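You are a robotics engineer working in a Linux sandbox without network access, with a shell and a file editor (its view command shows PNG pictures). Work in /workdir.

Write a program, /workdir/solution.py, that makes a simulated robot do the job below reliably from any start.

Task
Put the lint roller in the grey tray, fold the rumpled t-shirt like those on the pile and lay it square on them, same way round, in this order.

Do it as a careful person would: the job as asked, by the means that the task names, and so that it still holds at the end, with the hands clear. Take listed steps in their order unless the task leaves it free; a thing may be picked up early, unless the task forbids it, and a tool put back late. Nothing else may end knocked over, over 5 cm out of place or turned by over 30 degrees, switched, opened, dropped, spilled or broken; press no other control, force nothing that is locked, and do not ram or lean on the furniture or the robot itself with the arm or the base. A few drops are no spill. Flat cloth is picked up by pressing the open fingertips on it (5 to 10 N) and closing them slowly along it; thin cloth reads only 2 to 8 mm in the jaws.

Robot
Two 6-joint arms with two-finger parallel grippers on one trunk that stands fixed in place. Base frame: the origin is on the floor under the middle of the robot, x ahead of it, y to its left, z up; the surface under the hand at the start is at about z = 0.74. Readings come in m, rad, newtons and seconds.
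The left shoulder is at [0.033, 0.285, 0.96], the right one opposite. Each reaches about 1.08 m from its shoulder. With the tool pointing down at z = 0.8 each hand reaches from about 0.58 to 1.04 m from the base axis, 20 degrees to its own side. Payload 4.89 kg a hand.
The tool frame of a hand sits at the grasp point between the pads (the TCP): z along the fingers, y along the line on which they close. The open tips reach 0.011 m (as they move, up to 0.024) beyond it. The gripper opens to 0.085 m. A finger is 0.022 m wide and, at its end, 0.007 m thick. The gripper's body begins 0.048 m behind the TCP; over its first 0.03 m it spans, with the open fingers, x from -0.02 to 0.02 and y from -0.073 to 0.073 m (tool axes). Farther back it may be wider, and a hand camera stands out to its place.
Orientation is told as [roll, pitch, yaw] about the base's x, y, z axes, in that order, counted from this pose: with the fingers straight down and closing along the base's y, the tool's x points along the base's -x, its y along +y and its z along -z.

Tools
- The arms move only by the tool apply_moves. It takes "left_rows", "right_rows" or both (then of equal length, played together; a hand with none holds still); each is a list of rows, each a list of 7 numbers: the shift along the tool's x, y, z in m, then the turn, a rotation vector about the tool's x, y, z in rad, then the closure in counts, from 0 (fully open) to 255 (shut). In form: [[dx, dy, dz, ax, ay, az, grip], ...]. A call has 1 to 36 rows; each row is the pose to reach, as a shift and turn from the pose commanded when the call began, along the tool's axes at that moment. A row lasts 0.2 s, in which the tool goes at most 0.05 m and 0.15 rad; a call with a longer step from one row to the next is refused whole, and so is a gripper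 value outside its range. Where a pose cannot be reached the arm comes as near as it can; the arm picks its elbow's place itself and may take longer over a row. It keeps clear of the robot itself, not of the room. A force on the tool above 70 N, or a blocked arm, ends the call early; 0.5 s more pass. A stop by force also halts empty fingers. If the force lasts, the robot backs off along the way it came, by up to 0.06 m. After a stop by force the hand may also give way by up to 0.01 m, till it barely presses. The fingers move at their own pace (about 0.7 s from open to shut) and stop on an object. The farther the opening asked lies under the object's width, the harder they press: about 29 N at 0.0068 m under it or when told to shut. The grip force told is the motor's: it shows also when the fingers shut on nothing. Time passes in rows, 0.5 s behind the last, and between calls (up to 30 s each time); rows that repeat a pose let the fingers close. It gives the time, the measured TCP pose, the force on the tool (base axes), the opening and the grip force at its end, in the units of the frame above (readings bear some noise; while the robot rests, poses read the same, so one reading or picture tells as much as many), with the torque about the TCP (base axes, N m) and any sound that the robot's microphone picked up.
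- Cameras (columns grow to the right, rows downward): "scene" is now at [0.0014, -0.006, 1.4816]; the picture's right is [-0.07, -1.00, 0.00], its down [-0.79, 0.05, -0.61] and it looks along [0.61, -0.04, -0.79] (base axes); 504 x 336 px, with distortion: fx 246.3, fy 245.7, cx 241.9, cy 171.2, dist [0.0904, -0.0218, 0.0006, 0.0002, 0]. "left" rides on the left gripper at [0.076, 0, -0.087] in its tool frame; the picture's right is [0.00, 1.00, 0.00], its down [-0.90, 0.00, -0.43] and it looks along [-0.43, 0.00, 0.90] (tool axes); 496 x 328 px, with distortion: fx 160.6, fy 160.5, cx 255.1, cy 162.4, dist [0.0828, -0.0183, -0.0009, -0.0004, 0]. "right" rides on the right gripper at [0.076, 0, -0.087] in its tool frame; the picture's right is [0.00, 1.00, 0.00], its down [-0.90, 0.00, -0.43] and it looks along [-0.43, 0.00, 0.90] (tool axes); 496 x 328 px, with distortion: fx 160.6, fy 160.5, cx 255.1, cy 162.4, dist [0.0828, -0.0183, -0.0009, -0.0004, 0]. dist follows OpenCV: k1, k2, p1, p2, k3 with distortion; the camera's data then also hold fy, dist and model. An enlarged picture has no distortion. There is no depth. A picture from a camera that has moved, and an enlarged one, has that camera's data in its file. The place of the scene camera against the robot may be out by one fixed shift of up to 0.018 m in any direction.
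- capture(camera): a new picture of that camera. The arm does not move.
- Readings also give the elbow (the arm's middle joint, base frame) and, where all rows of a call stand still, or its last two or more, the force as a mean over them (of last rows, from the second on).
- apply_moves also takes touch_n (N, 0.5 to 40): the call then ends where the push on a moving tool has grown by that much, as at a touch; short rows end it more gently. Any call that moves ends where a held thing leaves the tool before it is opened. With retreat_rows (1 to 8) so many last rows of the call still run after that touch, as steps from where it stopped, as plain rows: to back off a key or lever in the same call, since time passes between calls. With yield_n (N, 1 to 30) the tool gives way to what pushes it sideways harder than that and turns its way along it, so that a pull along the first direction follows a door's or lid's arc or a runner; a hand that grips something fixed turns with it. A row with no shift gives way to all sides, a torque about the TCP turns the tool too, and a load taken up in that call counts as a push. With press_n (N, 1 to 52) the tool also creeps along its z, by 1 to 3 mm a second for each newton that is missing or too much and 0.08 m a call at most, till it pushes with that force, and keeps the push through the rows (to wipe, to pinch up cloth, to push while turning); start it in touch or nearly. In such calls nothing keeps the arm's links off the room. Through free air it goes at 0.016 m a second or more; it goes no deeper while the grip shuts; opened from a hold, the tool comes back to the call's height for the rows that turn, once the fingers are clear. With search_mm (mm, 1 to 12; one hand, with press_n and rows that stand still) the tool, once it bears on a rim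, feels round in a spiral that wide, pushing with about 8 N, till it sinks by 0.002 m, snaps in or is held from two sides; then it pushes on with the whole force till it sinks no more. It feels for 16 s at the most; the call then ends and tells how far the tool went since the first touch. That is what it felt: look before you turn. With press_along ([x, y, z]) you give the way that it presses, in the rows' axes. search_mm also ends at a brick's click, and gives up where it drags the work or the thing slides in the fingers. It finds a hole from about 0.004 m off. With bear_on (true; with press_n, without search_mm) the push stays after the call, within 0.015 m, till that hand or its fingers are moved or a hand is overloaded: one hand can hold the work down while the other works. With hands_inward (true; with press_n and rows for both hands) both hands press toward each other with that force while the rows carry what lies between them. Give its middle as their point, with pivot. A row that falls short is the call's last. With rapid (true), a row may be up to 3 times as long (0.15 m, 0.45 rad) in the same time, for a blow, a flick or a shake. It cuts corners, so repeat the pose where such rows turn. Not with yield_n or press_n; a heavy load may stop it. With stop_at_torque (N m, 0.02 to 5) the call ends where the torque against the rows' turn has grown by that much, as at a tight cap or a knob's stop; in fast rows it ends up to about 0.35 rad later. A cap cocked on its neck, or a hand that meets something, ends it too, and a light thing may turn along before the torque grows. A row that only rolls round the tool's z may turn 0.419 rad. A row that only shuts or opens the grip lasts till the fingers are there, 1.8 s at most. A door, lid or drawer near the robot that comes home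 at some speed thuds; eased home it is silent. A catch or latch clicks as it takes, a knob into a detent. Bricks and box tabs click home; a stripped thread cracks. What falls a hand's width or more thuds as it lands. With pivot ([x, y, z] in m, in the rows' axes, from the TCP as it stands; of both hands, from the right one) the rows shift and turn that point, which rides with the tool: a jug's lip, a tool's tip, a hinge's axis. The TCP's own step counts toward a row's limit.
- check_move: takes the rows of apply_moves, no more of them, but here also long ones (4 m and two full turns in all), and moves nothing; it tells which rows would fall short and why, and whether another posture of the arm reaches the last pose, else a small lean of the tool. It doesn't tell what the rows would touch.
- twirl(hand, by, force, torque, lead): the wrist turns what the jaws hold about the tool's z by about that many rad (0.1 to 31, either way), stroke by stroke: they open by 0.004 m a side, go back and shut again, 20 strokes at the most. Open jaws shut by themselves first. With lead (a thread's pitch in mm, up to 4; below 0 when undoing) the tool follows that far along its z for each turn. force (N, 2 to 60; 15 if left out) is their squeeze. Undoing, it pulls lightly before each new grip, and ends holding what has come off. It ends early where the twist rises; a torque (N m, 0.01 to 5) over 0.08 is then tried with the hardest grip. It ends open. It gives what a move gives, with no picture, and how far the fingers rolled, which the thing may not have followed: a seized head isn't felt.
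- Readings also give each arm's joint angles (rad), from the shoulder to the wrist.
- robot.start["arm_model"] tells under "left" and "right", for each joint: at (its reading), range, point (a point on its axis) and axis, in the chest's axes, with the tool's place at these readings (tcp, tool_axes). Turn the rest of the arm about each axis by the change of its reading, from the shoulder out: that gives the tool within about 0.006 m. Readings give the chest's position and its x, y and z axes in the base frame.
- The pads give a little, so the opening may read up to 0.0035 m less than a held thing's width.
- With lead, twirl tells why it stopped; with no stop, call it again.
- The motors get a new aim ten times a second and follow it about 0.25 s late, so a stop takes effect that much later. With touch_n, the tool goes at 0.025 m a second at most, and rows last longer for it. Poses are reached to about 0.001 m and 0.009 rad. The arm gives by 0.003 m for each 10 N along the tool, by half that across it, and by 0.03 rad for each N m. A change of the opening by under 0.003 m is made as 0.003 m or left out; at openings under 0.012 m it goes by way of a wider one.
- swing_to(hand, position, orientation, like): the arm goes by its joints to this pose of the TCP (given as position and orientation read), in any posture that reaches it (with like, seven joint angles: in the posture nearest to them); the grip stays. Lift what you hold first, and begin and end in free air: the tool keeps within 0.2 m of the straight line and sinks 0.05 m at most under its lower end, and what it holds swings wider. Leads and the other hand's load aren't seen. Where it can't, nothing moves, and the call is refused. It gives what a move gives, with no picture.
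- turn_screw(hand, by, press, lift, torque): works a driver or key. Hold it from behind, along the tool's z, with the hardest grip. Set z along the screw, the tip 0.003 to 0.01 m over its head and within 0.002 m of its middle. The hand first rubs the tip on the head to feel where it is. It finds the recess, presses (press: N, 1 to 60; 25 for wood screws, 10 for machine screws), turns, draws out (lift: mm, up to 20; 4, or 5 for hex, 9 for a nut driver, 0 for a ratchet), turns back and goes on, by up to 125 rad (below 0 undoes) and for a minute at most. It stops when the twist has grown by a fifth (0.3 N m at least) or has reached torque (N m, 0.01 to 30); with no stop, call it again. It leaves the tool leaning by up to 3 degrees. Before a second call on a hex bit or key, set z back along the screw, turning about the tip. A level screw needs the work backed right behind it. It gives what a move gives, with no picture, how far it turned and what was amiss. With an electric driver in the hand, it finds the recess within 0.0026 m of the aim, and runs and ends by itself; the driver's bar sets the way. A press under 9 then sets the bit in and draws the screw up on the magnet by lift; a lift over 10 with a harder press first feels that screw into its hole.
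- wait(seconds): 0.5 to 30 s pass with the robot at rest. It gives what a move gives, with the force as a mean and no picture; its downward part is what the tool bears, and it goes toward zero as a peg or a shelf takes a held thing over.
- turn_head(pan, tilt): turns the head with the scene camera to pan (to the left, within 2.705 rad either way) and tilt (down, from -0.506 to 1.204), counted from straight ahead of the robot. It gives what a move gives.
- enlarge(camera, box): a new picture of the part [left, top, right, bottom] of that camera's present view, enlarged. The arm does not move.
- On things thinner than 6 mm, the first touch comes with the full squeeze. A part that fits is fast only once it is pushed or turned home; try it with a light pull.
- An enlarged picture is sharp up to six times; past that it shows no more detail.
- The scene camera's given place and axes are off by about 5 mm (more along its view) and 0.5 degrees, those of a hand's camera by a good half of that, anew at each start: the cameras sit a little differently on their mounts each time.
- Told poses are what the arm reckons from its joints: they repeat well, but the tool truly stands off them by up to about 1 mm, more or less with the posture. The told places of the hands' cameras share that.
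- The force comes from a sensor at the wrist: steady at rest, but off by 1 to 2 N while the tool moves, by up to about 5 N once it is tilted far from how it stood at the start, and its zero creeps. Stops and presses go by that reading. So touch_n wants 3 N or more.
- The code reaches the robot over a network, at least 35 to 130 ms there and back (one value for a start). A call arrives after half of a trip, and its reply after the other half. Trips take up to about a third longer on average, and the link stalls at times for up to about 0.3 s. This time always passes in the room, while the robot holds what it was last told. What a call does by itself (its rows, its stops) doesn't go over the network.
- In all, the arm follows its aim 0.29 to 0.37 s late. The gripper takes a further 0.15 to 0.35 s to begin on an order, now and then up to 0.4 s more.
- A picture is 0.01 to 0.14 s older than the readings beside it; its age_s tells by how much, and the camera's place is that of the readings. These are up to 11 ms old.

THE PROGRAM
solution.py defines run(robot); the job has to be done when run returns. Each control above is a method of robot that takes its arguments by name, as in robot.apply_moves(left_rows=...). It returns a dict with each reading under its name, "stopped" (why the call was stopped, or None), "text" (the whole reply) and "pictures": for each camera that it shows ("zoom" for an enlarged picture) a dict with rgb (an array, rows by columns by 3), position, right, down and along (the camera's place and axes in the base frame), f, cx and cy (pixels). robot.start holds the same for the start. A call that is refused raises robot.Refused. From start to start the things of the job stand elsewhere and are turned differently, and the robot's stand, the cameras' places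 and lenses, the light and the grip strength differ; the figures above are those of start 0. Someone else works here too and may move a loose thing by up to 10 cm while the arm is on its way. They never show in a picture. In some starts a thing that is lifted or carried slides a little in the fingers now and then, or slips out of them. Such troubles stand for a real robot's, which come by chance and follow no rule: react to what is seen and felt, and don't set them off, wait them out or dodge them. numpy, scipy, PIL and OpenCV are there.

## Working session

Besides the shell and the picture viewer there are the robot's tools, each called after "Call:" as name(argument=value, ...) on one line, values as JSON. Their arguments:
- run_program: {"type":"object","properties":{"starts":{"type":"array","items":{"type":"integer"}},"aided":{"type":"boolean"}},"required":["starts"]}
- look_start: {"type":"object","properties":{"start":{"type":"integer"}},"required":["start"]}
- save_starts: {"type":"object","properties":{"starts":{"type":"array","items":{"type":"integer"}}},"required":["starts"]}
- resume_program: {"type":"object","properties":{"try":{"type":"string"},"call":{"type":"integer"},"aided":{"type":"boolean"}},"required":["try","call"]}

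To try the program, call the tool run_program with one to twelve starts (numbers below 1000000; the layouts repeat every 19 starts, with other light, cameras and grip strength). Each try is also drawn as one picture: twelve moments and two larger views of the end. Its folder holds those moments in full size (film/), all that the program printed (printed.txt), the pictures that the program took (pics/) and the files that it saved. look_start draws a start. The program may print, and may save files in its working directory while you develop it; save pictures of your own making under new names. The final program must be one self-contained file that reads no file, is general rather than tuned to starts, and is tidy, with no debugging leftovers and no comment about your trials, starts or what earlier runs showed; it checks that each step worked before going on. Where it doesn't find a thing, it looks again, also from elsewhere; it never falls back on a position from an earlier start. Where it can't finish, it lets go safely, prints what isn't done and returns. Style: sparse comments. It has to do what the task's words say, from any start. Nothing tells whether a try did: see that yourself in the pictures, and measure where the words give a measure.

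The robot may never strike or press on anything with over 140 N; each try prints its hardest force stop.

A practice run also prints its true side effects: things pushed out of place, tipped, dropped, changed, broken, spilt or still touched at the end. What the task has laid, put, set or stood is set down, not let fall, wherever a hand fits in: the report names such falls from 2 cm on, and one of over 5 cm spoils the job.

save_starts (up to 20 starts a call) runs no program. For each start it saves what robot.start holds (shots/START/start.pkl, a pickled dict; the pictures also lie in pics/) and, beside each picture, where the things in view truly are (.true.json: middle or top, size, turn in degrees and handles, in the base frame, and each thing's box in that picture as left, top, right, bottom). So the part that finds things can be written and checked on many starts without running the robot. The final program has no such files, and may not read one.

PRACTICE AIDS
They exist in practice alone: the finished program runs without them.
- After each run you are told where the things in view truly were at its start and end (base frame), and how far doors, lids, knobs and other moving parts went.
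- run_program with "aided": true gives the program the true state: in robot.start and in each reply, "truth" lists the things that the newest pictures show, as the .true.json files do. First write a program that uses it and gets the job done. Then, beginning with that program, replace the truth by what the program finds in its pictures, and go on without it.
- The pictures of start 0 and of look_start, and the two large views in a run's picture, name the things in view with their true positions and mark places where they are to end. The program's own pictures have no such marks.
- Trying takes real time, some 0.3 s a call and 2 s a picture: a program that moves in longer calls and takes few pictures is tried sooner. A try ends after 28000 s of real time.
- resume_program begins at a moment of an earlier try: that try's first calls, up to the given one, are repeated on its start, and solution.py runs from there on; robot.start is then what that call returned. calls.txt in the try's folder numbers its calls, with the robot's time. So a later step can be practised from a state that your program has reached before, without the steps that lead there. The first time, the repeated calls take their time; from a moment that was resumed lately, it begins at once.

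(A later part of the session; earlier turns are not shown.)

```bash
cd /workdir; cat dev/t13.py; wc -l src/*.py
```

```text
"""dry run of each step with synthetic shirts"""
exec(open('/workdir/dev/fake.py').read())
import traceback
exec(open('/workdir/dev/p.py').read())
_note=note
def note(*a):
    if a[0] in ('halve','goal','push'): _note(*a)
    if a[0]=='turn': f.out=a[1]
_am=Fake.apply_moves
def am(s,**kw):
    p0={h:(s.p[h],s.R[h]) for h in HANDS}; n=len(kw.get('left_rows') or kw.get('right_rows')); worst=9; last=None
    for i in range(n):
        poses={h:(p0[h][0]+p0[h][1]@kw[h+'_rows'][i][:3],p0[h][1]@rotation(kw[h+'_rows'][i][3:6])) if h+'_rows' in kw else p0[h] for h in HANDS}
        c=s.H.clearance(poses)
        if c<worst: worst,wp=c,poses
        q=[s.H.arm[h].solve(*poses[h]) for h in HANDS]
        if None not in q:
            q=np.array([x[0] for x in q])
            if last is not None and abs(q-last).max()>1.5: print('   JUMP',s.step,np.round(q-last,1))
            last=q
    if worst<-0.004: print('   CLEAR',s.step,round(worst,3),np.round(wp['left'][0],2),np.round(wp['right'][0],2))
    kw.pop('press_n',None)
    return _am(s,**kw)
Fake.apply_moves=am
def poly(frame,kind):
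    te=[(top_edge(u),u) for u in np.linspace(-.36,.36,73)]
    L=.66 if kind=='open' else .363
    pts=te+[(-.274,.283),(-.25,.245),(-L,.245),(-L,-.245),(-.25,-.245),(-.274,-.283)]
    return np.array([frame.place(a,b) for a,b in pts])
def shirt(job,pg,printed=True):
    g=job.grid; m=g.fill(pg)&job.on_table(g,0.002); top=types.SimpleNamespace(grid=g,seen=m|True,tint=np.float32(m)*.3,rgb=np.zeros(g.shape+(3,),np.uint8))
    s=Shirt(top,m); s.collar=lambda c=s.collar: (setattr(s,"printed",False),c(),setattr(s,"printed",printed))[1]; s.printed=printed; s.print_at=pg[:41].mean(0); s.collar_left=0; return s
YAW={3:-.09,4:.1,7:.17,5:0,17:-.02,0:-.035}
PILES={7:(.679,-.485),0:(.617,-.577),1:(.852,-.692),2:(.672,-.168),3:(.652,-.481),5:(.735,-.635),6:(.456,-.548),9:(.645,-.085),14:(.699,-.605),15:(.775,-.376)}
OUT=float(os.environ.get('OUT',.28))
for i,side in itertools.product([int(a) for a in sys.argv[1:]] or PILES,(-1,1)):
    T=truth(i); tx,ty=T['grey tray']['centre'][:2]; print('=====',i,side); c0=time.process_time()
    f=Fake(start(i),None); job=Job(f); job.table=(tx-.215,tx+.535,ty-1.05,ty+.25); job.grid=Grid((tx-.365,ty-1.08),(tx+.535,ty+.28),.003)
    job.tray=Box((tx,ty+.175),.3,.127,0); job.pile=job.home=job.waiting=Box(PILES[i] if i in PILES else T['folded blue t-shirt']['centre'][:2],.353,.273,YAW.get(i,0.03)); job.pile_z=.779
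    job.picture=lambda c: None; job.slide_tray=lambda g: None; job.turns=0; job.stacked=True
    def mp(z,b=0): 
        job.go(Leg(right=job.over('right', job.pile.place(0.01, 0), 0.42), pace=FAST)); return shirt(job,job.pile.corners())
    job.measure_pile=mp
    _taut=job.tauten
    def tauten(line,*a): f.taut=line.width+0.07; r=_taut(line,*a); f.taut=9; return r
    job.tauten=tauten; f.taut=9
    _lay=job.stretch
    def stretch(*a): f.line=_lay(*a); return f.line
    job.stretch=stretch
    def lookpose():
        x,y=job.place; goals={h:job.over(h,(min(x,0.8),y+0.21*SIDE[h]),0.42) for h in HANDS}
        job.go(Leg({h:Goal(goal.p,tool(INWARD[h]),OPEN) for h,goal in goals.items()},FAST))
    def see(pics):
        h=max(HANDS,key=lambda h:f.p[h][2]-10*(f.o[h]>0.02)); return shirt(job,Box(f.p[h][:2]-[0,SIDE[h]*.22],.1,.36,0).corners())
    job.see_shirt=see
    _plan=job.halving_plan
    def plan(*a): f.plan=_plan(*a); return f.plan
    job.halving_plan=plan
    def laid(out):
        L=f.line; hem=L.place(0.02,-side*(L.width/2+.015)); yaw=L.yaw+side*np.pi/2+side*np.arctan2(out-.245,.66+top_edge(out)); fr=Box(hem,0,0,yaw); return Box(fr.place(.66,side*.245),0,0,yaw)
    try:
        t=f.clock; times=[]
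        def step(n):
            global t
            if hasattr(f,'step'): times.append((f.step,round(f.clock-t)))
            t=f.clock; f.step=n
        step('room'); job.make_room()
        step('shake'); job.place=c=np.array(T['blue work t-shirt']['centre'][:2]); lookpose()
        job.shake_out(shirt(job,Box(c,.3,.22,0.3).corners())); lookpose()
        step('turn'); L=f.line; yaw=L.yaw+side*2.4; hem=L.place(0.03,-side*0.39); fr=Box(hem,0,0,yaw); fr=Box(fr.place(.66,-side*.245),0,0,yaw)
        two=bool(os.environ.get('TWO'))
        s=shirt(job,poly(fr,'open'),two); s.outline=s.outline[L.local(s.outline)[:,0]<0.04]
        print('   first: line',np.round(L.centre,2),'sleeve',np.round(fr.place(-.16,side*.36),2),'near',round(job.table[0],2))
        job.turn_over(s,fr); lookpose()
        if two:
            step('turn2'); fr=laid(.2); job.turn_over(shirt(job,poly(fr,'open'),False),fr); lookpose()
        step('halve'); fr=laid(f.out); s=shirt(job,poly(fr,'open')); col=s.collar()
        print('   open: out',f.out,'collar',np.round(fr.centre,2),'room',np.round(job.room(),2),'cover',s.cover(col,job.table[0]))
        try: job.halve(s,col); lookpose()
        except OutOfReach:
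            print('   turn round'); job.turn_round(s,col); continue
        step('pile'); take,lay,way=f.plan; fr=Box(lay.place(way*.345,0),0,0,wrap(lay.yaw+(way<0)*np.pi)); s=shirt(job,poly(fr,'half')); job.fold_onto_pile(s,*job.halved(s)); job.pat_down()
        step('redo')
        if os.environ.get('REDO'): job.clear_pile(None)
        step('home'); job.pile_back(); job.stand_clear(); step('end'); print('   pile',np.round(job.pile.centre-job.home.centre,3))
    except Exception: traceback.print_exc(limit=-3,file=sys.stdout)
    print('clock',round(f.clock),f.calls,times,'cpu',round(time.process_time()-c0,1))
  148 src/a_geom.py
  164 src/b_motion.py
  109 src/c_view.py
  312 src/d_find.py
  316 src/e_job.py
  336 src/f_cloth.py
  363 src/g_fold.py
 1748 total
```

```bash
cd /workdir; cat src/g_fold.py
```

```text
# ---------------------------------------------------------------- the job

STRETCH, TENSION = 0.012, 2.5
SHOULDER, SLEEVE = 0.2, 0.28
STEPS, PATIENCE = 60, 900


class Job(ClothHands):
    def shake_out(self, shirt, h=None):
        """The lowest point of the hanging shirt is an outer corner: take such in turn till a diagonal spans the hands."""
        h = h or self.take_up(shirt)
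        self.spread, self.turns = False, 0
        turned = float(np.clip(np.mean(self.room()) - 0.12, 0, 0.27))
        for regrips in range(5):
            if regrips:
                self.put_down(h)
                h = OTHER[h]
            self.take_lowest(h)
            line = self.stretch(0.0, turned, 0.78, 0.2 if regrips else 0.23, 0.44, 2.1, 0.0)
            if line.width > 0.762:
                break
        self.lay_out(line, 0.44, 1.7)
        self.place = line.place(-0.2, 0)

    def turn_round(self, shirt, collar):
        """The hand on the collar's side takes the hem, so that the shirt comes to lie the other way round."""
        h, corner = HANDS[int(np.sin(collar.yaw) < 0)], shirt.near_corner(collar)
        self.go(Leg({OTHER[h]: self.rest(OTHER[h])}, FAST))
        self.pinch({h: self.at_tip(h, corner, shirt.inward(corner))}, THIN, play=1.6)
        self.shake_out(shirt, h)

    def turn_over(self, shirt, collar):
        """Take the near side by hem and top edge and lay it out as the far side.

        Cloth beyond the grip on the top edge flops over, so the front is turned up by the sleeve."""
        side = np.sign(np.sin(collar.yaw))
        hem, shoulder = HANDS[::-int(side)]
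        corner, inward = shirt.near_corner(collar), -along(collar.yaw + side * 0.52)
        for out in (SHOULDER,) if shirt.printed else (SLEEVE, SLEEVE - 0.03, SHOULDER):
            expected = collar.place(top_edge(out), side * out)
            tip = shirt.edge(expected + 0.055 * inward, -inward)
            if norm(tip - expected) < 0.045 and tip[0] > self.table[0] + 0.012:
                break
        note('turn', out, tip - expected, corner - collar.place(-SHIRT_LENGTH, side * SHIRT_WIDTH / 2)) #D
        if norm(corner - collar.place(-SHIRT_LENGTH, side * SHIRT_WIDTH / 2)) > 0.22 or norm(tip - expected) > 0.05:
            raise OutOfReach('the near side of the shirt is hidden')
        self.pinch({shoulder: self.at_tip(shoulder, tip, inward, 0.021),
                    hem: self.at_tip(hem, corner, shirt.inward(corner))}, THIN, play=1.6)
        self.turns += 1
        span = np.array([SHIRT_LENGTH + top_edge(out), out - SHIRT_WIDTH / 2])
        depth = out + 0.34
        line = self.stretch(0.025 * side, 0.1 * (np.mean(self.room()) > 0.25) - side * heading(span), norm(span),
                            max(0.08, norm(span) - norm(tip - corner) + 0.04), depth, TENSION, -0.05 if shirt.printed else 0.07)
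        self.lay_out(line, depth, TENSION)
        self.place, self.spread = line.centre + (-0.27, 0.03 * side), out > SHOULDER

    def halving(self, line, way):
        """Legs that lay the hanging halves down, the collar first, and end at the line; way tells where the collar points."""
        length, taut = self.home.length, Box(line.centre, 0, line.width + STRETCH, line.yaw)
        return [self.abreast(taut, way * (length - 0.013), length + 0.05), self.abreast(taut, way * (length - 0.006), length + 0.005, 0.03),
                self.abreast(taut, way * 0.02, 0.06, 0.035), self.abreast(line, 0, 0.038, 0.02)]

    def halving_swing(self, take, lay, way):
        above = Box(lay.place(way * (self.home.length - 0.013), 0), 0, lay.width + STRETCH, lay.yaw)
        return [self.abreast(take, 0, 0.3), *self.swing(take, above, self.home.length + 0.07)]

    def halving_plan(self, spots, side):
        """The lines on which the hands take and lay the shirt, and the way; it is turned round where that suits the pile."""
        length, apart, near = self.home.length + 0.012, norm(spots[1] - spots[0]), self.table[0]
        high = self.room()[1] - 0.028 - length
        takes = {}
        for first in (1, -1):
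            take = Box(np.mean(spots, 0), 0, apart, heading(spots[1] - spots[0]) + first * np.pi / 2)
            try:
                self.stand(self.ends_of(take), self.z, 0.3)
                takes[first] = take, self.lean_for(self.abreast(take, 0, 0.024))
            except OutOfReach:
                continue
        plans = []
        for collar_side in (1, -1):
            goal, effort = self.pile_goal(collar_side, high)
            if goal is None:
                continue
            low = min(max(goal.corners()[:, 1].max() + 0.04, -0.1), high)
            shifts = [(0.0, 0.0)] + [(0.06, tilt) for tilt in (0.0, 0.25) if high - low > 0.08 + tilt / 2]
            for first, x, (shift, tilt) in itertools.product(takes, np.arange(max(near + 0.28, 0.6), near + 0.17, -0.025), shifts):
                (take, lean), way = takes[first], first * side
                y = low + shift + length / 2 - collar_side * (length / 2 - 0.018)
                lay = Box((x + 0.2 * tilt * collar_side, y), 0, apart, way * collar_side * np.pi / 2 + tilt)
                lean = max(lean, self.lean_for(self.abreast(lay, 0, 0.038), self.abreast(lay, -way * 0.05, 0.038)))
                if lean < 0.9:
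                    plans.append((effort + 0.3 * lean + 0.1 * (side != collar_side) + 2 * max(near + 0.28 - x, 0)
                                  + 0.3 * (shift + tilt), take, lay, way))
        for _, take, lay, way in sorted(plans, key=lambda plan: plan[0]):
            if self.lean_for(*self.halving(lay, way), *self.halving_swing(take, lay, way)) < 1.6:
                return take, lay, way
        raise OutOfReach('the middle of the shirt is out of reach')

    def halve(self, shirt, collar):
        """Lift the shirt across its middle and lay it down on its lower half."""
        side, length = np.sign(np.sin(collar.yaw)), self.home.length - 0.014
        reach = shirt.sides(collar, -length - np.array([0, 0.06, 0.12])).mean(1)
        if collar.place(-length, reach[int(side < 0)])[0] > self.table[0] + 0.015 and reach[0] - reach[1] > SHIRT_WIDTH - 0.05:
            collar = Box(collar.centre, 0, 0, collar.yaw - reach.mean() / (length + 0.06))
        note('open', reach, collar.local(shirt.print_at), [collar.local(shirt.edge(collar.place(-0.3, left), -along(collar.yaw)))[0] for left in (-0.18, 0, 0.18)]) #D
        reach = shirt.sides(collar, [-length])[:, 0]
        spots = [collar.place(-length, np.sign(left) * min(abs(left) - 0.025, 0.2)) for left in reach[::int(side)]]
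        take, lay, way = self.halving_plan(spots, side)
        note('halve', spots, np.degrees(take.yaw), lay.centre, np.degrees(lay.yaw), way) #D
        self.pinch(self.ends_of(take), THIN, span=0.055)
        self.spread = False
        first, *legs = self.halving(lay, way)
        self.go(*self.halving_swing(take, lay, way), first, Leg(left=Goal(), rows=2))
        self.check_hold(*HANDS)
        self.picture('scene') #D
        self.go(*legs)
        self.check_hold(*HANDS)
        self.let_go(-way * along(lay.yaw), np.clip(self.room()[1] - lay.centre[1] - 0.028, 0.018, 0.045))
        self.place = lay.place(way * 0.16, 0)

    def halved(self, shirt):
        """The frame and length of a shirt that lies well folded in half, else None. Its middle lies between collar and print."""
        collar, miss = shirt.fit(top_part(-0.11, 0.11), np.add.outer((-np.pi / 2, np.pi / 2), np.arange(-0.4, 0.41, 0.08)).ravel())
        frame, length, uneven = shirt.back_edge(collar)
        widths = abs(shirt.sides(frame, [0.03 - length])[:, 0])
        shear = (frame.local(shirt.print_at) - PRINT_AT[0])[1]
        note('halved', frame.centre, np.degrees([collar.yaw, frame.yaw]), length, uneven, widths, frame.local(shirt.print_at), 1000 * miss) #D
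        square = abs(frame.yaw - collar.yaw) < 0.2 and abs(shear) < 0.045 and uneven < 0.01 and widths.min() > 0.16
        if miss > 0.009 or abs(length - self.home.length) > 0.04 or not square:
            return None
        return Box(frame.place(0, shear / 2), 0, 0, frame.yaw), length

    def pile_line(self, pile, side, apart=0.245, ahead=-0.032):
        """Where the hands end on the pile's left edge, for a shirt that lay with its collar to that side."""
        return Box(pile.place(ahead, 0.108), 0, apart, pile.yaw - side * np.pi / 2)

    def folding(self, line, side):
        """Legs that lay the hanging flap, the body over it, and that over the short flap."""
        height, turn = self.pile_z - self.z, dict.fromkeys(HANDS, side * np.pi / 2)
        taut, last = Box(line.centre, 0, line.width + STRETCH, line.yaw), 0.278 + 2 * (self.home.width - 0.275)
        path = [(taut, last - 0.235, 0.53, 0.048), (taut, last - 0.22, 0.505, 0.048), (taut, last, 0.285, 0.035),
                (taut, 0.02, 0.061, 0.035), (taut, 0, 0.048, 0.02), (line, 0, 0.038, 0.02)]
        return [self.abreast(box, side * ahead, height + up, pace, turn) for box, ahead, up, pace in path]

    def pile_lean(self, pile, side):
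        legs = self.folding(self.pile_line(pile, side), side)
        return max(self.lean_for(legs[0], legs[2]), 2 * self.lean_for(legs[-1]))

    def pile_goal(self, side, bound):
        """The best place for the pile, right of that bound, at which both hands can fold the shirt onto it; and the effort."""
        pile, near = self.waiting, self.table[0]
        spare = max(pile.centre[0] - pile.length / 2 - near - 0.015, 0)
        most = bound - 0.025 - pile.corners()[:, 1].max()
        best = None, np.inf
        for slide in [0.0, *np.arange(most, 0.06, -0.025)]:
            for pull in {0.0, min(DRIFT * slide, spare, max(pile.centre[0] - 0.6, 0))}:
                goal = Box(pile.centre + (-pull, slide), pile.length, pile.width, pile.yaw)
                lean = self.pile_lean(goal, side)
                effort = 0.15 * (slide > 0) + 0.08 * (slide == most) + 0.7 * slide + pull + 0.3 * lean
                if lean < 1.5 and effort < best[1]:
                    best = goal, effort
        return best

    def fetch_pile(self, side, bound):
        goal, _ = self.pile_goal(side, bound)
        if goal is None:
            raise OutOfReach('the pile is out of reach')
        note('goal', goal.centre, self.pile_lean(goal, side)) #D
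        enough = self.pile_lean(goal, side) + 0.25
        self.go(Leg(left=self.rest('left'), pace=FAST))
        self.measure_pile(self.pile_z, bound)
        for _ in range(6):
            if self.pile_lean(self.pile, side) < enough or abs(goal.local(self.pile.centre)[1]) < 0.008:
                break
            self.push_pile(goal, self.pile_z, bound)
        if self.pile_lean(self.pile, side) > 1.7:
            raise Trouble('the pile does not come within reach')

    def fold_onto_pile(self, shirt, frame, length):
        """Lift the halved shirt by one fold line and lay it on the pile so that both sides fold under."""
        side = np.sign(np.sin(frame.yaw))
        ends = min(SHIRT_LENGTH - 2 * length - 0.035, -0.07), 0.023 - length
        take = Box(frame.place(np.mean(ends), self.home.width / 2 + 0.003), 0, ends[0] - ends[1], frame.yaw - side * np.pi / 2)
        turn = dict.fromkeys(HANDS, side * np.pi / 2)
        self.fetch_pile(side, shirt.outline[:, 1].min())
        self.pinch(self.ends_of(take, turn), DOUBLE, span=0.055)
        line = self.pile_line(self.pile, side, take.width, np.mean(ends) + length / 2)
        first, *legs = self.folding(line, side)
        above = Box(line.place(side * 0.055, 0), 0, line.width + STRETCH, line.yaw)
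        self.go(self.abreast(take, -0.05 * (side < 0), 0.45, turn=turn), *self.swing(take, above, 0.57, turn), first, Leg(left=Goal(), rows=3))
        self.check_hold(*HANDS)
        self.picture('scene') #D
        self.go(*legs)
        self.check_hold(*HANDS)
        self.let_go(-side * along(line.yaw))
        self.go(Leg(left=self.rest('left'), pace=FAST))

    def pat_down(self):
        """Press the springy corners of the fold flat."""
        for left in (-0.11, 0.11):
            spot = at(self.pile.place(-0.152, left), self.pile_z)
            self.go(Leg(right=Goal(spot + 0.13 * UP, tool(), 0.025), pace=FAST), Leg(right=Goal(spot + 0.07 * UP)))
            self.go(Leg(right=Goal(spot + 0.03 * UP), pace=0.005), touch_n=12)
            self.go(Leg(right=Goal(), rows=3), Leg(right=Goal(spot + 0.15 * UP)))

    def lies_neatly(self):
        """Whether the shirt on the pile has its edges, collar and print where the pile has them."""
        under = self.pile
        seen = self.see_pile(self.pile_z + 0.004, [(-0.1, -0.14, 0.42), (-0.06, 0.14, 0.42), (0.04, 0, 0.42)])
        box = seen and seen.printed and seen.folded(under.yaw)
        note('true', true_shirt(), true_pile()) #D
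        if not box:
            return False
        edges = abs(under.local(box.centre)) + ((box.length - under.length) / 2, (box.width - under.width) / 2)
        note('laid', under.local(box.centre), box.length, box.width, np.degrees(box.yaw - under.yaw), 'edges', edges, 'proud', seen.proud(box), seen.proud(under), 'collar', seen.collar_left, 'print', under.local(seen.print_at), 1e4 * seen.print_area) #D
        size = abs(np.array([box.length - under.length, box.width - under.width]))
        return bool(max(*edges, *size) < 0.022 and seen.proud(box) < 0.012 and abs(wrap(box.yaw - under.yaw)) < 0.08
                    and abs(seen.collar_left) < 0.025 and norm(under.local(seen.print_at) - self.print_at) < 0.04)

    def pile_fetched(self):
        return norm(self.pile.centre - self.waiting.centre) > 0.05

    def clear_pile(self, shirt):
        """Take the shirt away from the pile, and push that back out of the way."""
        if shirt is None or shirt.outline[:, 1].min() < self.room()[0] + 0.08:
            self.lay_aside(self.take_up(shirt))
            self.open_up()
        self.measure_pile(self.pile_z)
        self.bring_pile(self.waiting, self.pile_z)

    def time_left(self):
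        return PATIENCE - self.hands.now['clock']

    def next_steps(self):
        """What can be done with the shirt as it lies, the best first."""
        shirt = self.look(self.place)
        collar = shirt and shirt.collar()
        cover = collar and shirt.cover(collar, self.table[0])
        note('state', collar and (collar.centre, np.degrees(collar.yaw), cover), shirt and (1000 * shirt.miss, shirt.printed), self.spread, self.turns) #D
        sideways = collar and abs(np.sin(collar.yaw)) > 0.3
        halved = shirt and shirt.printed and self.halved(shirt)
        creased = 60 * max(shirt.miss - 0.0048, 0) if collar and self.turns < 4 else 0
        flat = sideways and self.spread and shirt.printed and cover - creased > (0.88 if self.turns < 2 else 0.84)
        if halved:
            yield self.fold_onto_pile, (shirt, *halved)
        if shirt is None or self.pile_fetched():
            yield self.clear_pile, (shirt,)
        if flat:
            yield self.halve, (shirt, collar)
        if self.time_left() > 0:
            if flat:
                yield self.turn_round, (shirt, collar)
            if sideways and cover > 0.28 and self.turns < 5:
                yield self.turn_over, (shirt, collar)
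            yield self.shake_out, (shirt,)

    def advance(self):
        """Do the best step that can be begun, and return it."""
        for step, arguments in self.next_steps():
            try:
                step(*arguments)
                return step
            except OutOfReach as trouble:
                note('OUT', step.__name__, trouble) #D
                continue
        return None

    def recover(self, mishaps):
        """Go on with the shirt as it hangs, where that can be done; let go of it if mishaps repeat."""
        if mishaps > 2:
            self.open_up()
        elif mishaps > 1 or self.pile_fetched():
            self.put_all_down()
        else:
            h = self.keep_hold()
            if h is not None:
                self.shake_out(None, h)

    def fold_shirt(self):
        self.place, self.spread, self.turns = np.array([self.table[0] + 0.2, np.mean(self.room())]), False, 0
        mishaps = 0
        for _ in range(STEPS):
            try:
                if mishaps:
                    self.recover(mishaps)
                mishaps = 0
                step = self.advance()
                if step == self.fold_onto_pile:
                    self.stacked = True
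                    self.pat_down()
                    if self.lies_neatly():
                        return
                    if self.time_left() < 150:
                        break
                    print('The shirt does not lie neatly; folding it again.')
                    self.stacked = False
                    self.clear_pile(None)
                elif step is None and self.time_left() <= 0:
                    break
            except Trouble as trouble:
                print('Trying the shirt again:', trouble)
                note('TROUBLE', trouble) #D
                mishaps += 1
                if self.time_left() < -100:
                    break
        raise Trouble('the shirt does not come to lie neatly on the pile')

    def prepare(self):
        self.survey()
        self.feel_pile()
        seen = self.measure_pile(self.pile_z)
        self.home = self.waiting = self.pile
        self.print_at = self.pile.local(seen.print_at) if seen.printed else np.zeros(2)
        self.stacked, self.tray_home = False, None

    def make_room(self):
        """Slide the tray to the table's left end, and the pile to its right end if it stands before the robot."""
        self.tray_home = self.tray.centre.copy()
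        self.slide_tray(np.array([self.tray_home[0], self.table[3] - 0.075]))
        slide = self.table[2] + 0.005 - self.pile.corners()[:, 1].min()
        if self.room()[0] > -0.15 and slide < -0.03:
            self.push_pile(Box(self.pile.centre + (0, slide), 0, 0, self.pile.yaw), self.pile_z)
            self.waiting = self.pile

    def pile_back(self):
        self.bring_pile(self.home, self.pile_z + 0.016 * self.stacked)
        if max(self.pile.length - self.home.length, self.pile.width - self.home.width) > 0.035:
            print('Not done: the pile does not lie square')

    def tray_back(self):
        self.go(Leg(right=self.rest('right'), pace=FAST))
        self.stow_roller()
        self.slide_tray(self.tray_home)

    def stand_clear(self):
        self.go(Leg({h: self.rest(h) for h in HANDS}, FAST))


def attempt(missing, *steps):
    """Run the steps; where one fails, say what is not done."""
    try:
        for step in steps:
            step()
    except Exception as error:
        print(f'Not done: {missing} ({error})')
        note('NOT DONE', missing, _tb.format_exc()) #D
        return False
    return True


def run(robot):
    job = Job(robot)
    if not attempt('the lint roller is not in the tray and the shirt is not folded', job.prepare, job.stow_roller):
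        attempt('the hands are not clear', job.open_up)
        return
    if not attempt('the shirt is not folded on the pile', job.make_room, job.fold_shirt):
        attempt('the shirt was not set down', job.put_all_down)
        attempt('the hands are not open', job.open_up)
    attempt('the pile is not back in its place', job.pile_back)
    attempt('the tray with the lint roller is not back in its place', job.tray_back)
    attempt('the hands are not clear', job.stand_clear)
```

```bash
cd /workdir; cat src/f_cloth.py
```

```text
# ---------------------------------------------------------------- handling cloth

INWARD = {'left': -np.pi / 2, 'right': np.pi / 2}
THIN, DOUBLE = 0.0034, 0.007
WALL = 0.135


class ClothHands(Bench):
    """Ways to take, hang and lay cloth."""

    released = ()

    def stances(self, h, xy, yaw, z, play):
        """Poses whose shut fingertips touch that place, the most upright and least turned first."""
        arm = self.hands.arm[h]
        outward = wrap(heading(xy - arm.base[:2]) - yaw, np.pi)
        turns = np.linspace(0, np.clip(outward, -play, play), 1 + int(min(abs(outward), play) / 0.1))
        for turn, lean in sorted(itertools.product(turns, np.arange(-14, 15) * 0.05), key=lambda t: 2 * abs(t[0]) + abs(t[1])):
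            R = tool(yaw + turn, lean)
            p = at(xy - 0.008 * R[:2, 2], z + fingertip_depth(R, SHUT))
            if arm.reaches(p, R) and arm.reaches(p + 0.08 * UP, R):
                yield 2 * abs(turn) + abs(lean), p, R

    def stand(self, grips, z, play):
        """A pose for each grip, such that the arms keep clear of each other."""
        hands = self.hands
        options = [list(itertools.islice(self.stances(h, xy, yaw, z, play), 24)) for h, (xy, yaw) in grips.items()]
        for choice in sorted(itertools.product(*options), key=lambda choice: sum(option[0] for option in choice)):
            poses = {h: option[1:] for h, option in zip(grips, choice)}
            if all(hands.clearance({h: (poses[h][0] + dz * UP, poses[h][1]) if h in poses else (hands.p[h], hands.R[h])
                                    for h in HANDS}) > 0.003 for dz in (0, 0.08)):
                return poses
        raise OutOfReach('the shirt cannot be reached there')

    def pinch(self, grips, opening, span=0.05, play=0.3, z=None, heap=False):
        """Press on the cloth and gather it. The jaws stop short of shut: a full squeeze knots the layers."""
        hands = self.hands
        poses = self.stand(grips, self.z if z is None else z, play)
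        raised = {h: 0.4 * (opening - THIN) for h in grips}

        def pressing(width, up=0.0):
            rise = tip_length(width) - tip_length(SHUT) + up
            return {h: Goal(p + (rise + raised[h]) * UP, opening=width) for h, (p, _) in poses.items()}
        self.go(Leg({h: Goal(p + (0.17 if heap else 0.08) * UP, R, span) for h, (p, R) in poses.items()}, FAST))
        idle = {h: hands.force(h)[2] for h in grips}
        if heap:
            self.go(Leg(pressing(span, 0.05)))
            self.go(Leg(pressing(span), 0.005), touch_n=9)
            raised = {h: raised[h] + hands.p[h][2] - pressing(span)[h].p[2] for h in grips}
        else:
            self.go(Leg(pressing(span, 0.02)), Leg(pressing(span), 0.008))
        for again in (True, True, False):
            push = {h: hands.force(h)[2] - idle[h] for h in grips}
            raised = {h: max(raised[h] + 0.00035 * np.clip(push[h] - 8, -6, 25), -0.006) for h in grips}
            if min(push.values()) > 4.5 or not again:
                break
            self.go(Leg(pressing(span)))
        widths = np.linspace(span, opening, 1 + int(round((span - opening) / 0.009)))[1:]
        self.go(*[Leg(pressing(width)) for width in widths[:-1]], Leg(pressing(opening, 0.0015)),
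                Leg(pressing(opening, 0.005)))
        note('pinch', {h: (grips[h][0], push[h], 1000 * raised[h], 1000 * hands.gap(h), hands.squeeze(h), hands.force(h)[2] - idle[h]) for h in grips}) #D
        for lift in (0.012, 0.04):
            self.tighten(grips)
            self.go(Leg({h: Goal(hands.p[h] + lift * UP) for h in grips}, 0.02))
        self.tighten(grips)
        self.check_hold(*grips)

    def tighten(self, which):
        hands = self.hands
        if any(hands.squeeze(h) < 1.5 and hands.gap(h) > hands.opening[h] + 0.002 for h in which):
            self.go(Leg({h: Goal() for h in which}))
        for _ in range(2):
            loose = {h: min(hands.opening[h], hands.gap(h)) - 0.0033 for h in which if hands.squeeze(h) < 5}
            loose = {h: Goal(opening=max(opening, SHUT)) for h, opening in loose.items() if opening > -0.0003}
            if not loose:
                return
            self.go(Leg(loose))
            note('tightened', {h: (1000 * hands.opening[h], 1000 * hands.gap(h), hands.squeeze(h)) for h in loose}) #D

    def check_hold(self, *which):
        note('hold', {h: (1000 * self.hands.gap(h), self.hands.squeeze(h)) for h in which}) #D
        for h in which:
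            if not self.hands.holds(h):
                raise Trouble(f'the {h} hand does not hold the shirt')

    def at_tip(self, h, tip, inward, inset=0.018):
        """A grip just inside a tip of the outline that closes across the tip, the open fingers clear of pile and tray."""
        spot, middle = tip + inset * inward, 0.5 * INWARD[h]
        for box in (self.pile, self.tray):
            ahead, left = box.local(spot)
            if abs(ahead) < box.length / 2 + 0.02:
                spot = box.place(ahead, np.sign(left) * max(abs(left), box.width / 2 + 0.042))
        return spot, middle + wrap(heading(inward) - middle, np.pi)

    def ends_of(self, line, turn=INWARD, ahead=0.0):
        """Grips at both ends of a line that runs across its heading."""
        ends = {h: line.place(ahead, SIDE[h] * line.width / 2) for h in HANDS}
        return {h: (xy, self.hands.arm[h].within_roll(xy, line.yaw + turn[h])) for h, xy in ends.items()}

    def abreast(self, line, ahead, height, pace=0.048, turn=INWARD):
        """Both hands side by side, the line's width apart, at that place along its heading."""
        goals = {}
        for h, (xy, yaw) in self.ends_of(line, turn, ahead).items():
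            p, R = at(xy, self.z + height), tool(yaw)
            leaning = self.hands.arm[h].lean_to_reach(p, R)
            goals[h] = Goal(p if leaning is None else p - tip_length(SHUT) * (leaning - R)[:, 2], R)
        return Leg(goals, pace)

    def lean_for(self, *legs):
        """The most that a hand must lean at the ends of these legs; infinite where no lean will do."""
        leans = []
        for leg in legs:
            try:
                poses = self.hands.posture({h: (goal.p, goal.R) for h, goal in leg.goals.items()}, {})
            except Trouble:
                return np.inf
            if self.hands.clearance(poses) < 0:
                return np.inf
            leans += [np.arccos(min(-R[2, 2], 1)) for _, R in poses.values()]
        return max(leans)

    def swing(self, line, to, height, turn=INWARD):
        """Legs that carry and turn the line between the hands to another place."""
        steps = max(2, int(abs(to.yaw - line.yaw) / 0.3))
        return [self.abreast(Box(line.centre + u * (to.centre - line.centre), 0, to.width, line.yaw + u * (to.yaw - line.yaw)),
                             0, height, turn=turn) for u in np.arange(1, steps + 1) / steps]

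    def tauten(self, line, ahead, height, tension, most):
        """Draw the hands apart till the cloth between them pulls with that force."""
        hands = self.hands

        def pull():
            return (hands.force('right') - hands.force('left'))[:2] @ across(along(line.yaw)) / 2
        self.go(self.abreast(line, ahead, height))
        self.check_hold(*HANDS)
        slack, felt = pull(), 0.0
        while line.width < most:
            line.width += 0.026 if felt < 0.5 else np.clip((tension - felt) / 90, 0.008, 0.025)
            self.go(self.abreast(line, ahead, height))
            felt = pull() - slack
            note('taut', line.width, felt, hands.squeeze('left'), hands.squeeze('right')) #D
            if felt > tension - 0.3:
                return
        raise Trouble('the shirt does not come taut between the hands')

    def let_go(self, way, stroke=0.045):
        """Open a little and stroke the held edge down flat."""
        p, step = dict(self.hands.p), at(way, 0)
        self.released = [p[h][:2] for h in HANDS]
        self.go(Leg({h: Goal(p[h] + 0.012 * step + 0.002 * UP, opening=0.03) for h in HANDS}, rows=3),
                Leg({h: Goal(p[h] + stroke * step + 0.004 * UP) for h in HANDS}, 0.02),
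                Leg({h: Goal(p[h] + 0.7 * stroke * step + 0.1 * UP) for h in HANDS}))

    def room(self):
        """The right and left bounds of the free part of the table."""
        return self.pile.corners()[:, 1].max(), self.tray.corners()[:, 1].min()

    def centred(self, right, left):
        """The y nearest to the robot's middle that leaves that much room on either side."""
        low, high = self.room()
        return np.clip(0.0, low + right, high - left) if low + right < high - left else (low + right + high - left) / 2

    def free_part(self):
        grid = self.grid
        return self.on_table(grid, 0.002) & ~grid.fill(self.pile.corners(0.016)) & ~grid.fill(self.tray.corners())

    def see_shirt(self, pictures):
        """The steepest views give the outline; where the views agree tells it from what only stands over the table."""
        grid, free = self.grid, self.free_part()
        top = Map(grid, pictures, self.z + 0.006)
        save('top', top.rgb) #D
        note('truth', true_shirt() and (true_shirt()['own_corners'], true_shirt()['neck'], true_shirt()['lies_open'], true_shirt()['top_z'])) #D
        parts = grid.blobs(agreed_cloth(grid, pictures, top.z, free), 0.004)
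        if not parts:
            return None
        sure = ndimage.binary_fill_holes(parts[0])
        sharp = grid.blobs(top.cloth(free) & grid.morph(sure, cv2.MORPH_DILATE, 0.025) | sure, 0.004)[0]
        return Shirt(top, ndimage.binary_fill_holes(sharp), sure)

    def look_at(self, x, y):
        goals = {h: self.over(h, (min(x, 0.8), y + 0.21 * SIDE[h]), 0.42) for h in HANDS}
        self.go(Leg({h: Goal(goal.p, tool(INWARD[h]), OPEN) for h, goal in goals.items()}, FAST))
        pictures = [self.picture(h) for h in HANDS]
        seen = find_table(Map(self.grid, pictures, self.z))
        if seen is not None and seen[0] < self.table[0]:
            self.table = (seen[0], *self.table[1:])
        return self.see_shirt(pictures)

    def look(self, place):
        """The shirt as the free hands' cameras see it from above; None if it is not on the free part of the table."""
        near, (right, left) = self.table[0], self.room()
        for x, y in (place, (near + 0.3, right + 0.05), (near + 0.3, left - 0.2)):
            shirt = self.look_at(x, y)
            if shirt is not None:
                middle = (shirt.outline.min(0) + shirt.outline.max(0)) / 2
                return shirt if shirt.whole or norm(middle - (x, y)) < 0.04 else self.look_at(*middle) or shirt
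        return None

    def take_up(self, shirt):
        """One hand takes the shirt by an end that was not just held, or off the pile if it is not seen. Returns the hand."""
        if shirt is None:
            spot, z = self.pile.place(self.dice.uniform(-0.1, 0.05), self.dice.uniform(0.04, 0.11)), self.pile_z
            grips = {h: (spot, 0.0) for h in HANDS}
        else:
            reach = np.min([np.linalg.norm(self.grid.xy - arm.base[:2], axis=2) for arm in self.hands.arm.values()], 0)
            fresh = np.all([np.linalg.norm(self.grid.xy - xy, axis=2) > 0.14 for xy in self.released], 0)
            spot, z = shirt.sharpest_tip(self.free_part() & (reach < 1.01) & fresh), self.z
            grips = {h: self.at_tip(h, spot, shirt.inward(spot), self.dice.uniform(0.014, 0.028)) for h in HANDS}
        effort = {h: next(self.stances(h, *grips[h], z, 1.6), [np.inf])[0] + self.dice.uniform(0, 0.4) for h in HANDS}
        h = min(HANDS, key=effort.get)
        self.go(Leg({OTHER[h]: self.rest(OTHER[h])}, FAST))
        self.pinch({h: grips[h]}, 0.0038, play=1.6, z=z, heap=True)
        self.released = ()
        return h

    def hang(self, h, y, height=0.84):
        """Raise this hand till the shirt hangs free, as near to that y as it reaches."""
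        arm, near = self.hands.arm[h], self.table[0]
        p = np.array([max(near + 0.2, 0.55), y, self.z + height])
        while arm.lean_to_reach(p, tool()) is None and abs(p[1] - arm.base[1]) > 0.01:
            p[:2] = max(p[0] - 0.012, near + 0.12), p[1] + 0.01 * np.sign(arm.base[1] - p[1])
        self.go(Leg({h: Goal(at(self.hands.p[h], max(self.hands.p[h][2], self.z + 0.3)))}),
                Leg({h: Goal(p, tool()), OTHER[h]: self.rest(OTHER[h])}), Leg({h: Goal()}, rows=2))
        self.check_hold(h)
        return p[:2]

    def trail(self, h, height):
        """Hang the shirt, drag its lowest tip straight and lay the lower end down. Returns the other hand's view of that."""
        right, left = self.room()
        x, y = self.hang(h, max(right + 0.12, -0.12) if h == 'left' else min(max(right + 0.42, 0.1), left - 0.12), height)
        note('hang', self.hands.p[h], true_shirt() and (true_shirt()['own_corners'], true_shirt()['neck'])) #D
        run = np.clip(left + 0.03 - y, 0.32, 0.45) if h == 'left' else 0.45
        view = self.over(OTHER[h], (x + 0.03, y - (0.39 - run) / 2 * SIDE[h]), 0.33)
        inward = max(self.table[0] + 0.2 - x, 0)
        touch, drag, lay = (Goal((x + part * inward, y + part * run * SIDE[h], self.z + height - drop))
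                            for part, drop in ((0.03, 0.135), (0.58, 0.16), (1, 0.05 + 0.72 * run)))
        self.go(Leg({h: touch}), Leg({h: drag}, 0.04), Leg({h: lay, OTHER[h]: view}))
        return view

    def take_lowest(self, h):
        """The other hand takes the lower end of the shirt that this one holds; a short hang needs a lower trail."""
        other, hands = OTHER[h], self.hands
        for height in (0.84, 0.6):
            view = self.trail(h, height)
            for inset in (0.018, 0.026, 0.034):
                self.check_hold(h)
                shirt = self.see_shirt([self.picture(other)])
                ends = [] if shirt is None else shirt.outline[(hands.p[h][1] - shirt.outline[:, 1]) * SIDE[h] > 0.1]
                if not len(ends):
                    break
                tip = ends[np.argmax(np.linalg.norm(ends - hands.p[h][:2], axis=1))]
                try:
                    return self.pinch({other: self.at_tip(other, tip, shirt.inward(tip), inset)}, THIN, play=1.6)
                except Trouble as trouble:
                    print('Trying the lower end again:', trouble)
                    note('TROUBLE', trouble) #D
                self.go(Leg({other: Goal(hands.p[other] + 0.03 * UP, opening=0.05)}),
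                        Leg({h: Goal(hands.p[h] - 0.04 * UP), other: view}))
            self.go(Leg({other: self.rest(other)}, FAST))
        raise Trouble('the lower end of the shirt could not be taken')

    def put_down(self, h):
        """This hand lays its end down and lets go, while the other holds on."""
        other, hands = OTHER[h], self.hands
        right, left = self.room()
        x = max(self.table[0] + 0.18, min(hands.p[h][0], 0.7))
        y = np.clip(hands.p[other][1] + 0.35 * SIDE[h], right + 0.1, left - 0.1)
        aside = (x, y - 0.35 * SIDE[h], np.clip(hands.p[other][2], self.z + 0.12, self.z + 0.3))
        self.go(Leg({h: Goal((x, y, self.z + 0.1)), other: Goal(aside)}), Leg({h: Goal(opening=0.05)}, rows=2),
                Leg({h: Goal((x, y + 0.05 * SIDE[h], self.z + 0.25))}))

    def stretch(self, offset, yaw, length, slack, depth, tension, overhang):
        """Hold the shirt taut between the hands. Returns the line at which they are to lay it, as far off as they reach."""
        hands = self.hands
        near, far = self.table[:2]
        sweep = 0.25 * np.sin(yaw)
        y = self.centred(0.375 - offset + max(sweep, 0), 0.375 + offset + max(-sweep, 0))
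        line = Box((min(near + depth + 0.16, far - WALL - length / 2 * abs(np.sin(yaw))), y), 0, length, yaw)
        while line.centre[0] > near and self.lean_for(self.abreast(line, 0.045, 0.045)) > (
                0.3 if line.centre[0] > near + depth - overhang else 0.9):
            line.centre[0] -= 0.01
        most, line.width = length + 0.14, length - slack
        self.go(Leg({h: Goal(at(hands.p[h], max(hands.p[h][2], self.z + 0.22))) for h in HANDS}))
        self.tauten(line, max(self.run_up(line, depth), near + 0.08 - line.centre[0]), depth + 0.1, tension, most)
        self.picture('scene') #D
        return line

    def run_up(self, line, depth):
        """How far before the line the drag begins."""
        return max(-depth - 0.16, (0.29 + line.width / 2 * abs(np.sin(line.yaw)) - line.centre[0]) / np.cos(line.yaw))

    def lay_out(self, line, depth, tension):
        """Drag the taut shirt away from the robot onto the table and let go. What the drag cannot draw out is left at its start."""
        start = self.run_up(line, depth)
        legs = [self.abreast(line, start, min(depth + 0.03, -start - 0.04)), self.abreast(line, -0.14, 0.1),
                self.abreast(line, 0, 0.055, 0.03)]
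        line.width -= 0.01 * tension + 0.01
        self.go(*legs, self.abreast(line, 0, 0.042))
        self.check_hold(*HANDS)
        self.let_go(along(line.yaw))

    def lay_aside(self, h):
        """Lay the shirt that this hand holds in a heap on the free part of the table."""
        y = self.centred(0.3, 0.2)
        x = self.hang(h, y)[0]
        x = max(x, self.table[0] + 0.2)
        self.go(Leg({h: Goal((x, y, self.z + 0.62))}), Leg({h: Goal((x + 0.1, y, self.z + 0.12))}))

    def keep_hold(self):
        """After a mishap: one hand at most holds on, and only where the shirt is in the air. Returns that hand."""
        hands = self.hands
        holding = [h for h in HANDS if hands.holds(h)]
        self.go(Leg({h: Goal(hands.p[h] + 0.03 * UP, opening=None if h in holding else 0.05) for h in HANDS}))
        if not any(hands.p[h][2] > self.z + 0.16 or hands.p[h][1] < self.room()[0] for h in holding):
            if holding:
                self.go(Leg({h: Goal(at(hands.p[h], self.z + 0.045)) for h in holding}))
            self.open_up()
            return None
        h = max(holding, key=lambda h: hands.p[h][2])
        self.go(Leg({OTHER[h]: Goal(opening=0.05)}), Leg({OTHER[h]: Goal(at(hands.p[OTHER[h]], max(hands.p[OTHER[h]][2], self.z + 0.25)))}),
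                Leg({OTHER[h]: self.rest(OTHER[h])}))
        return h if hands.holds(h) else None

    def put_all_down(self):
        """Whatever is still held is laid on the free part of the table; the hands end open and raised."""
        h = self.keep_hold()
        if h is not None:
            self.lay_aside(h)
        self.open_up()

    def open_up(self):
        hands = self.hands
        self.go(Leg({h: Goal(opening=0.05) for h in HANDS}),
                Leg({h: Goal(at(hands.p[h], max(hands.p[h][2], self.z + 0.25))) for h in HANDS}))
```

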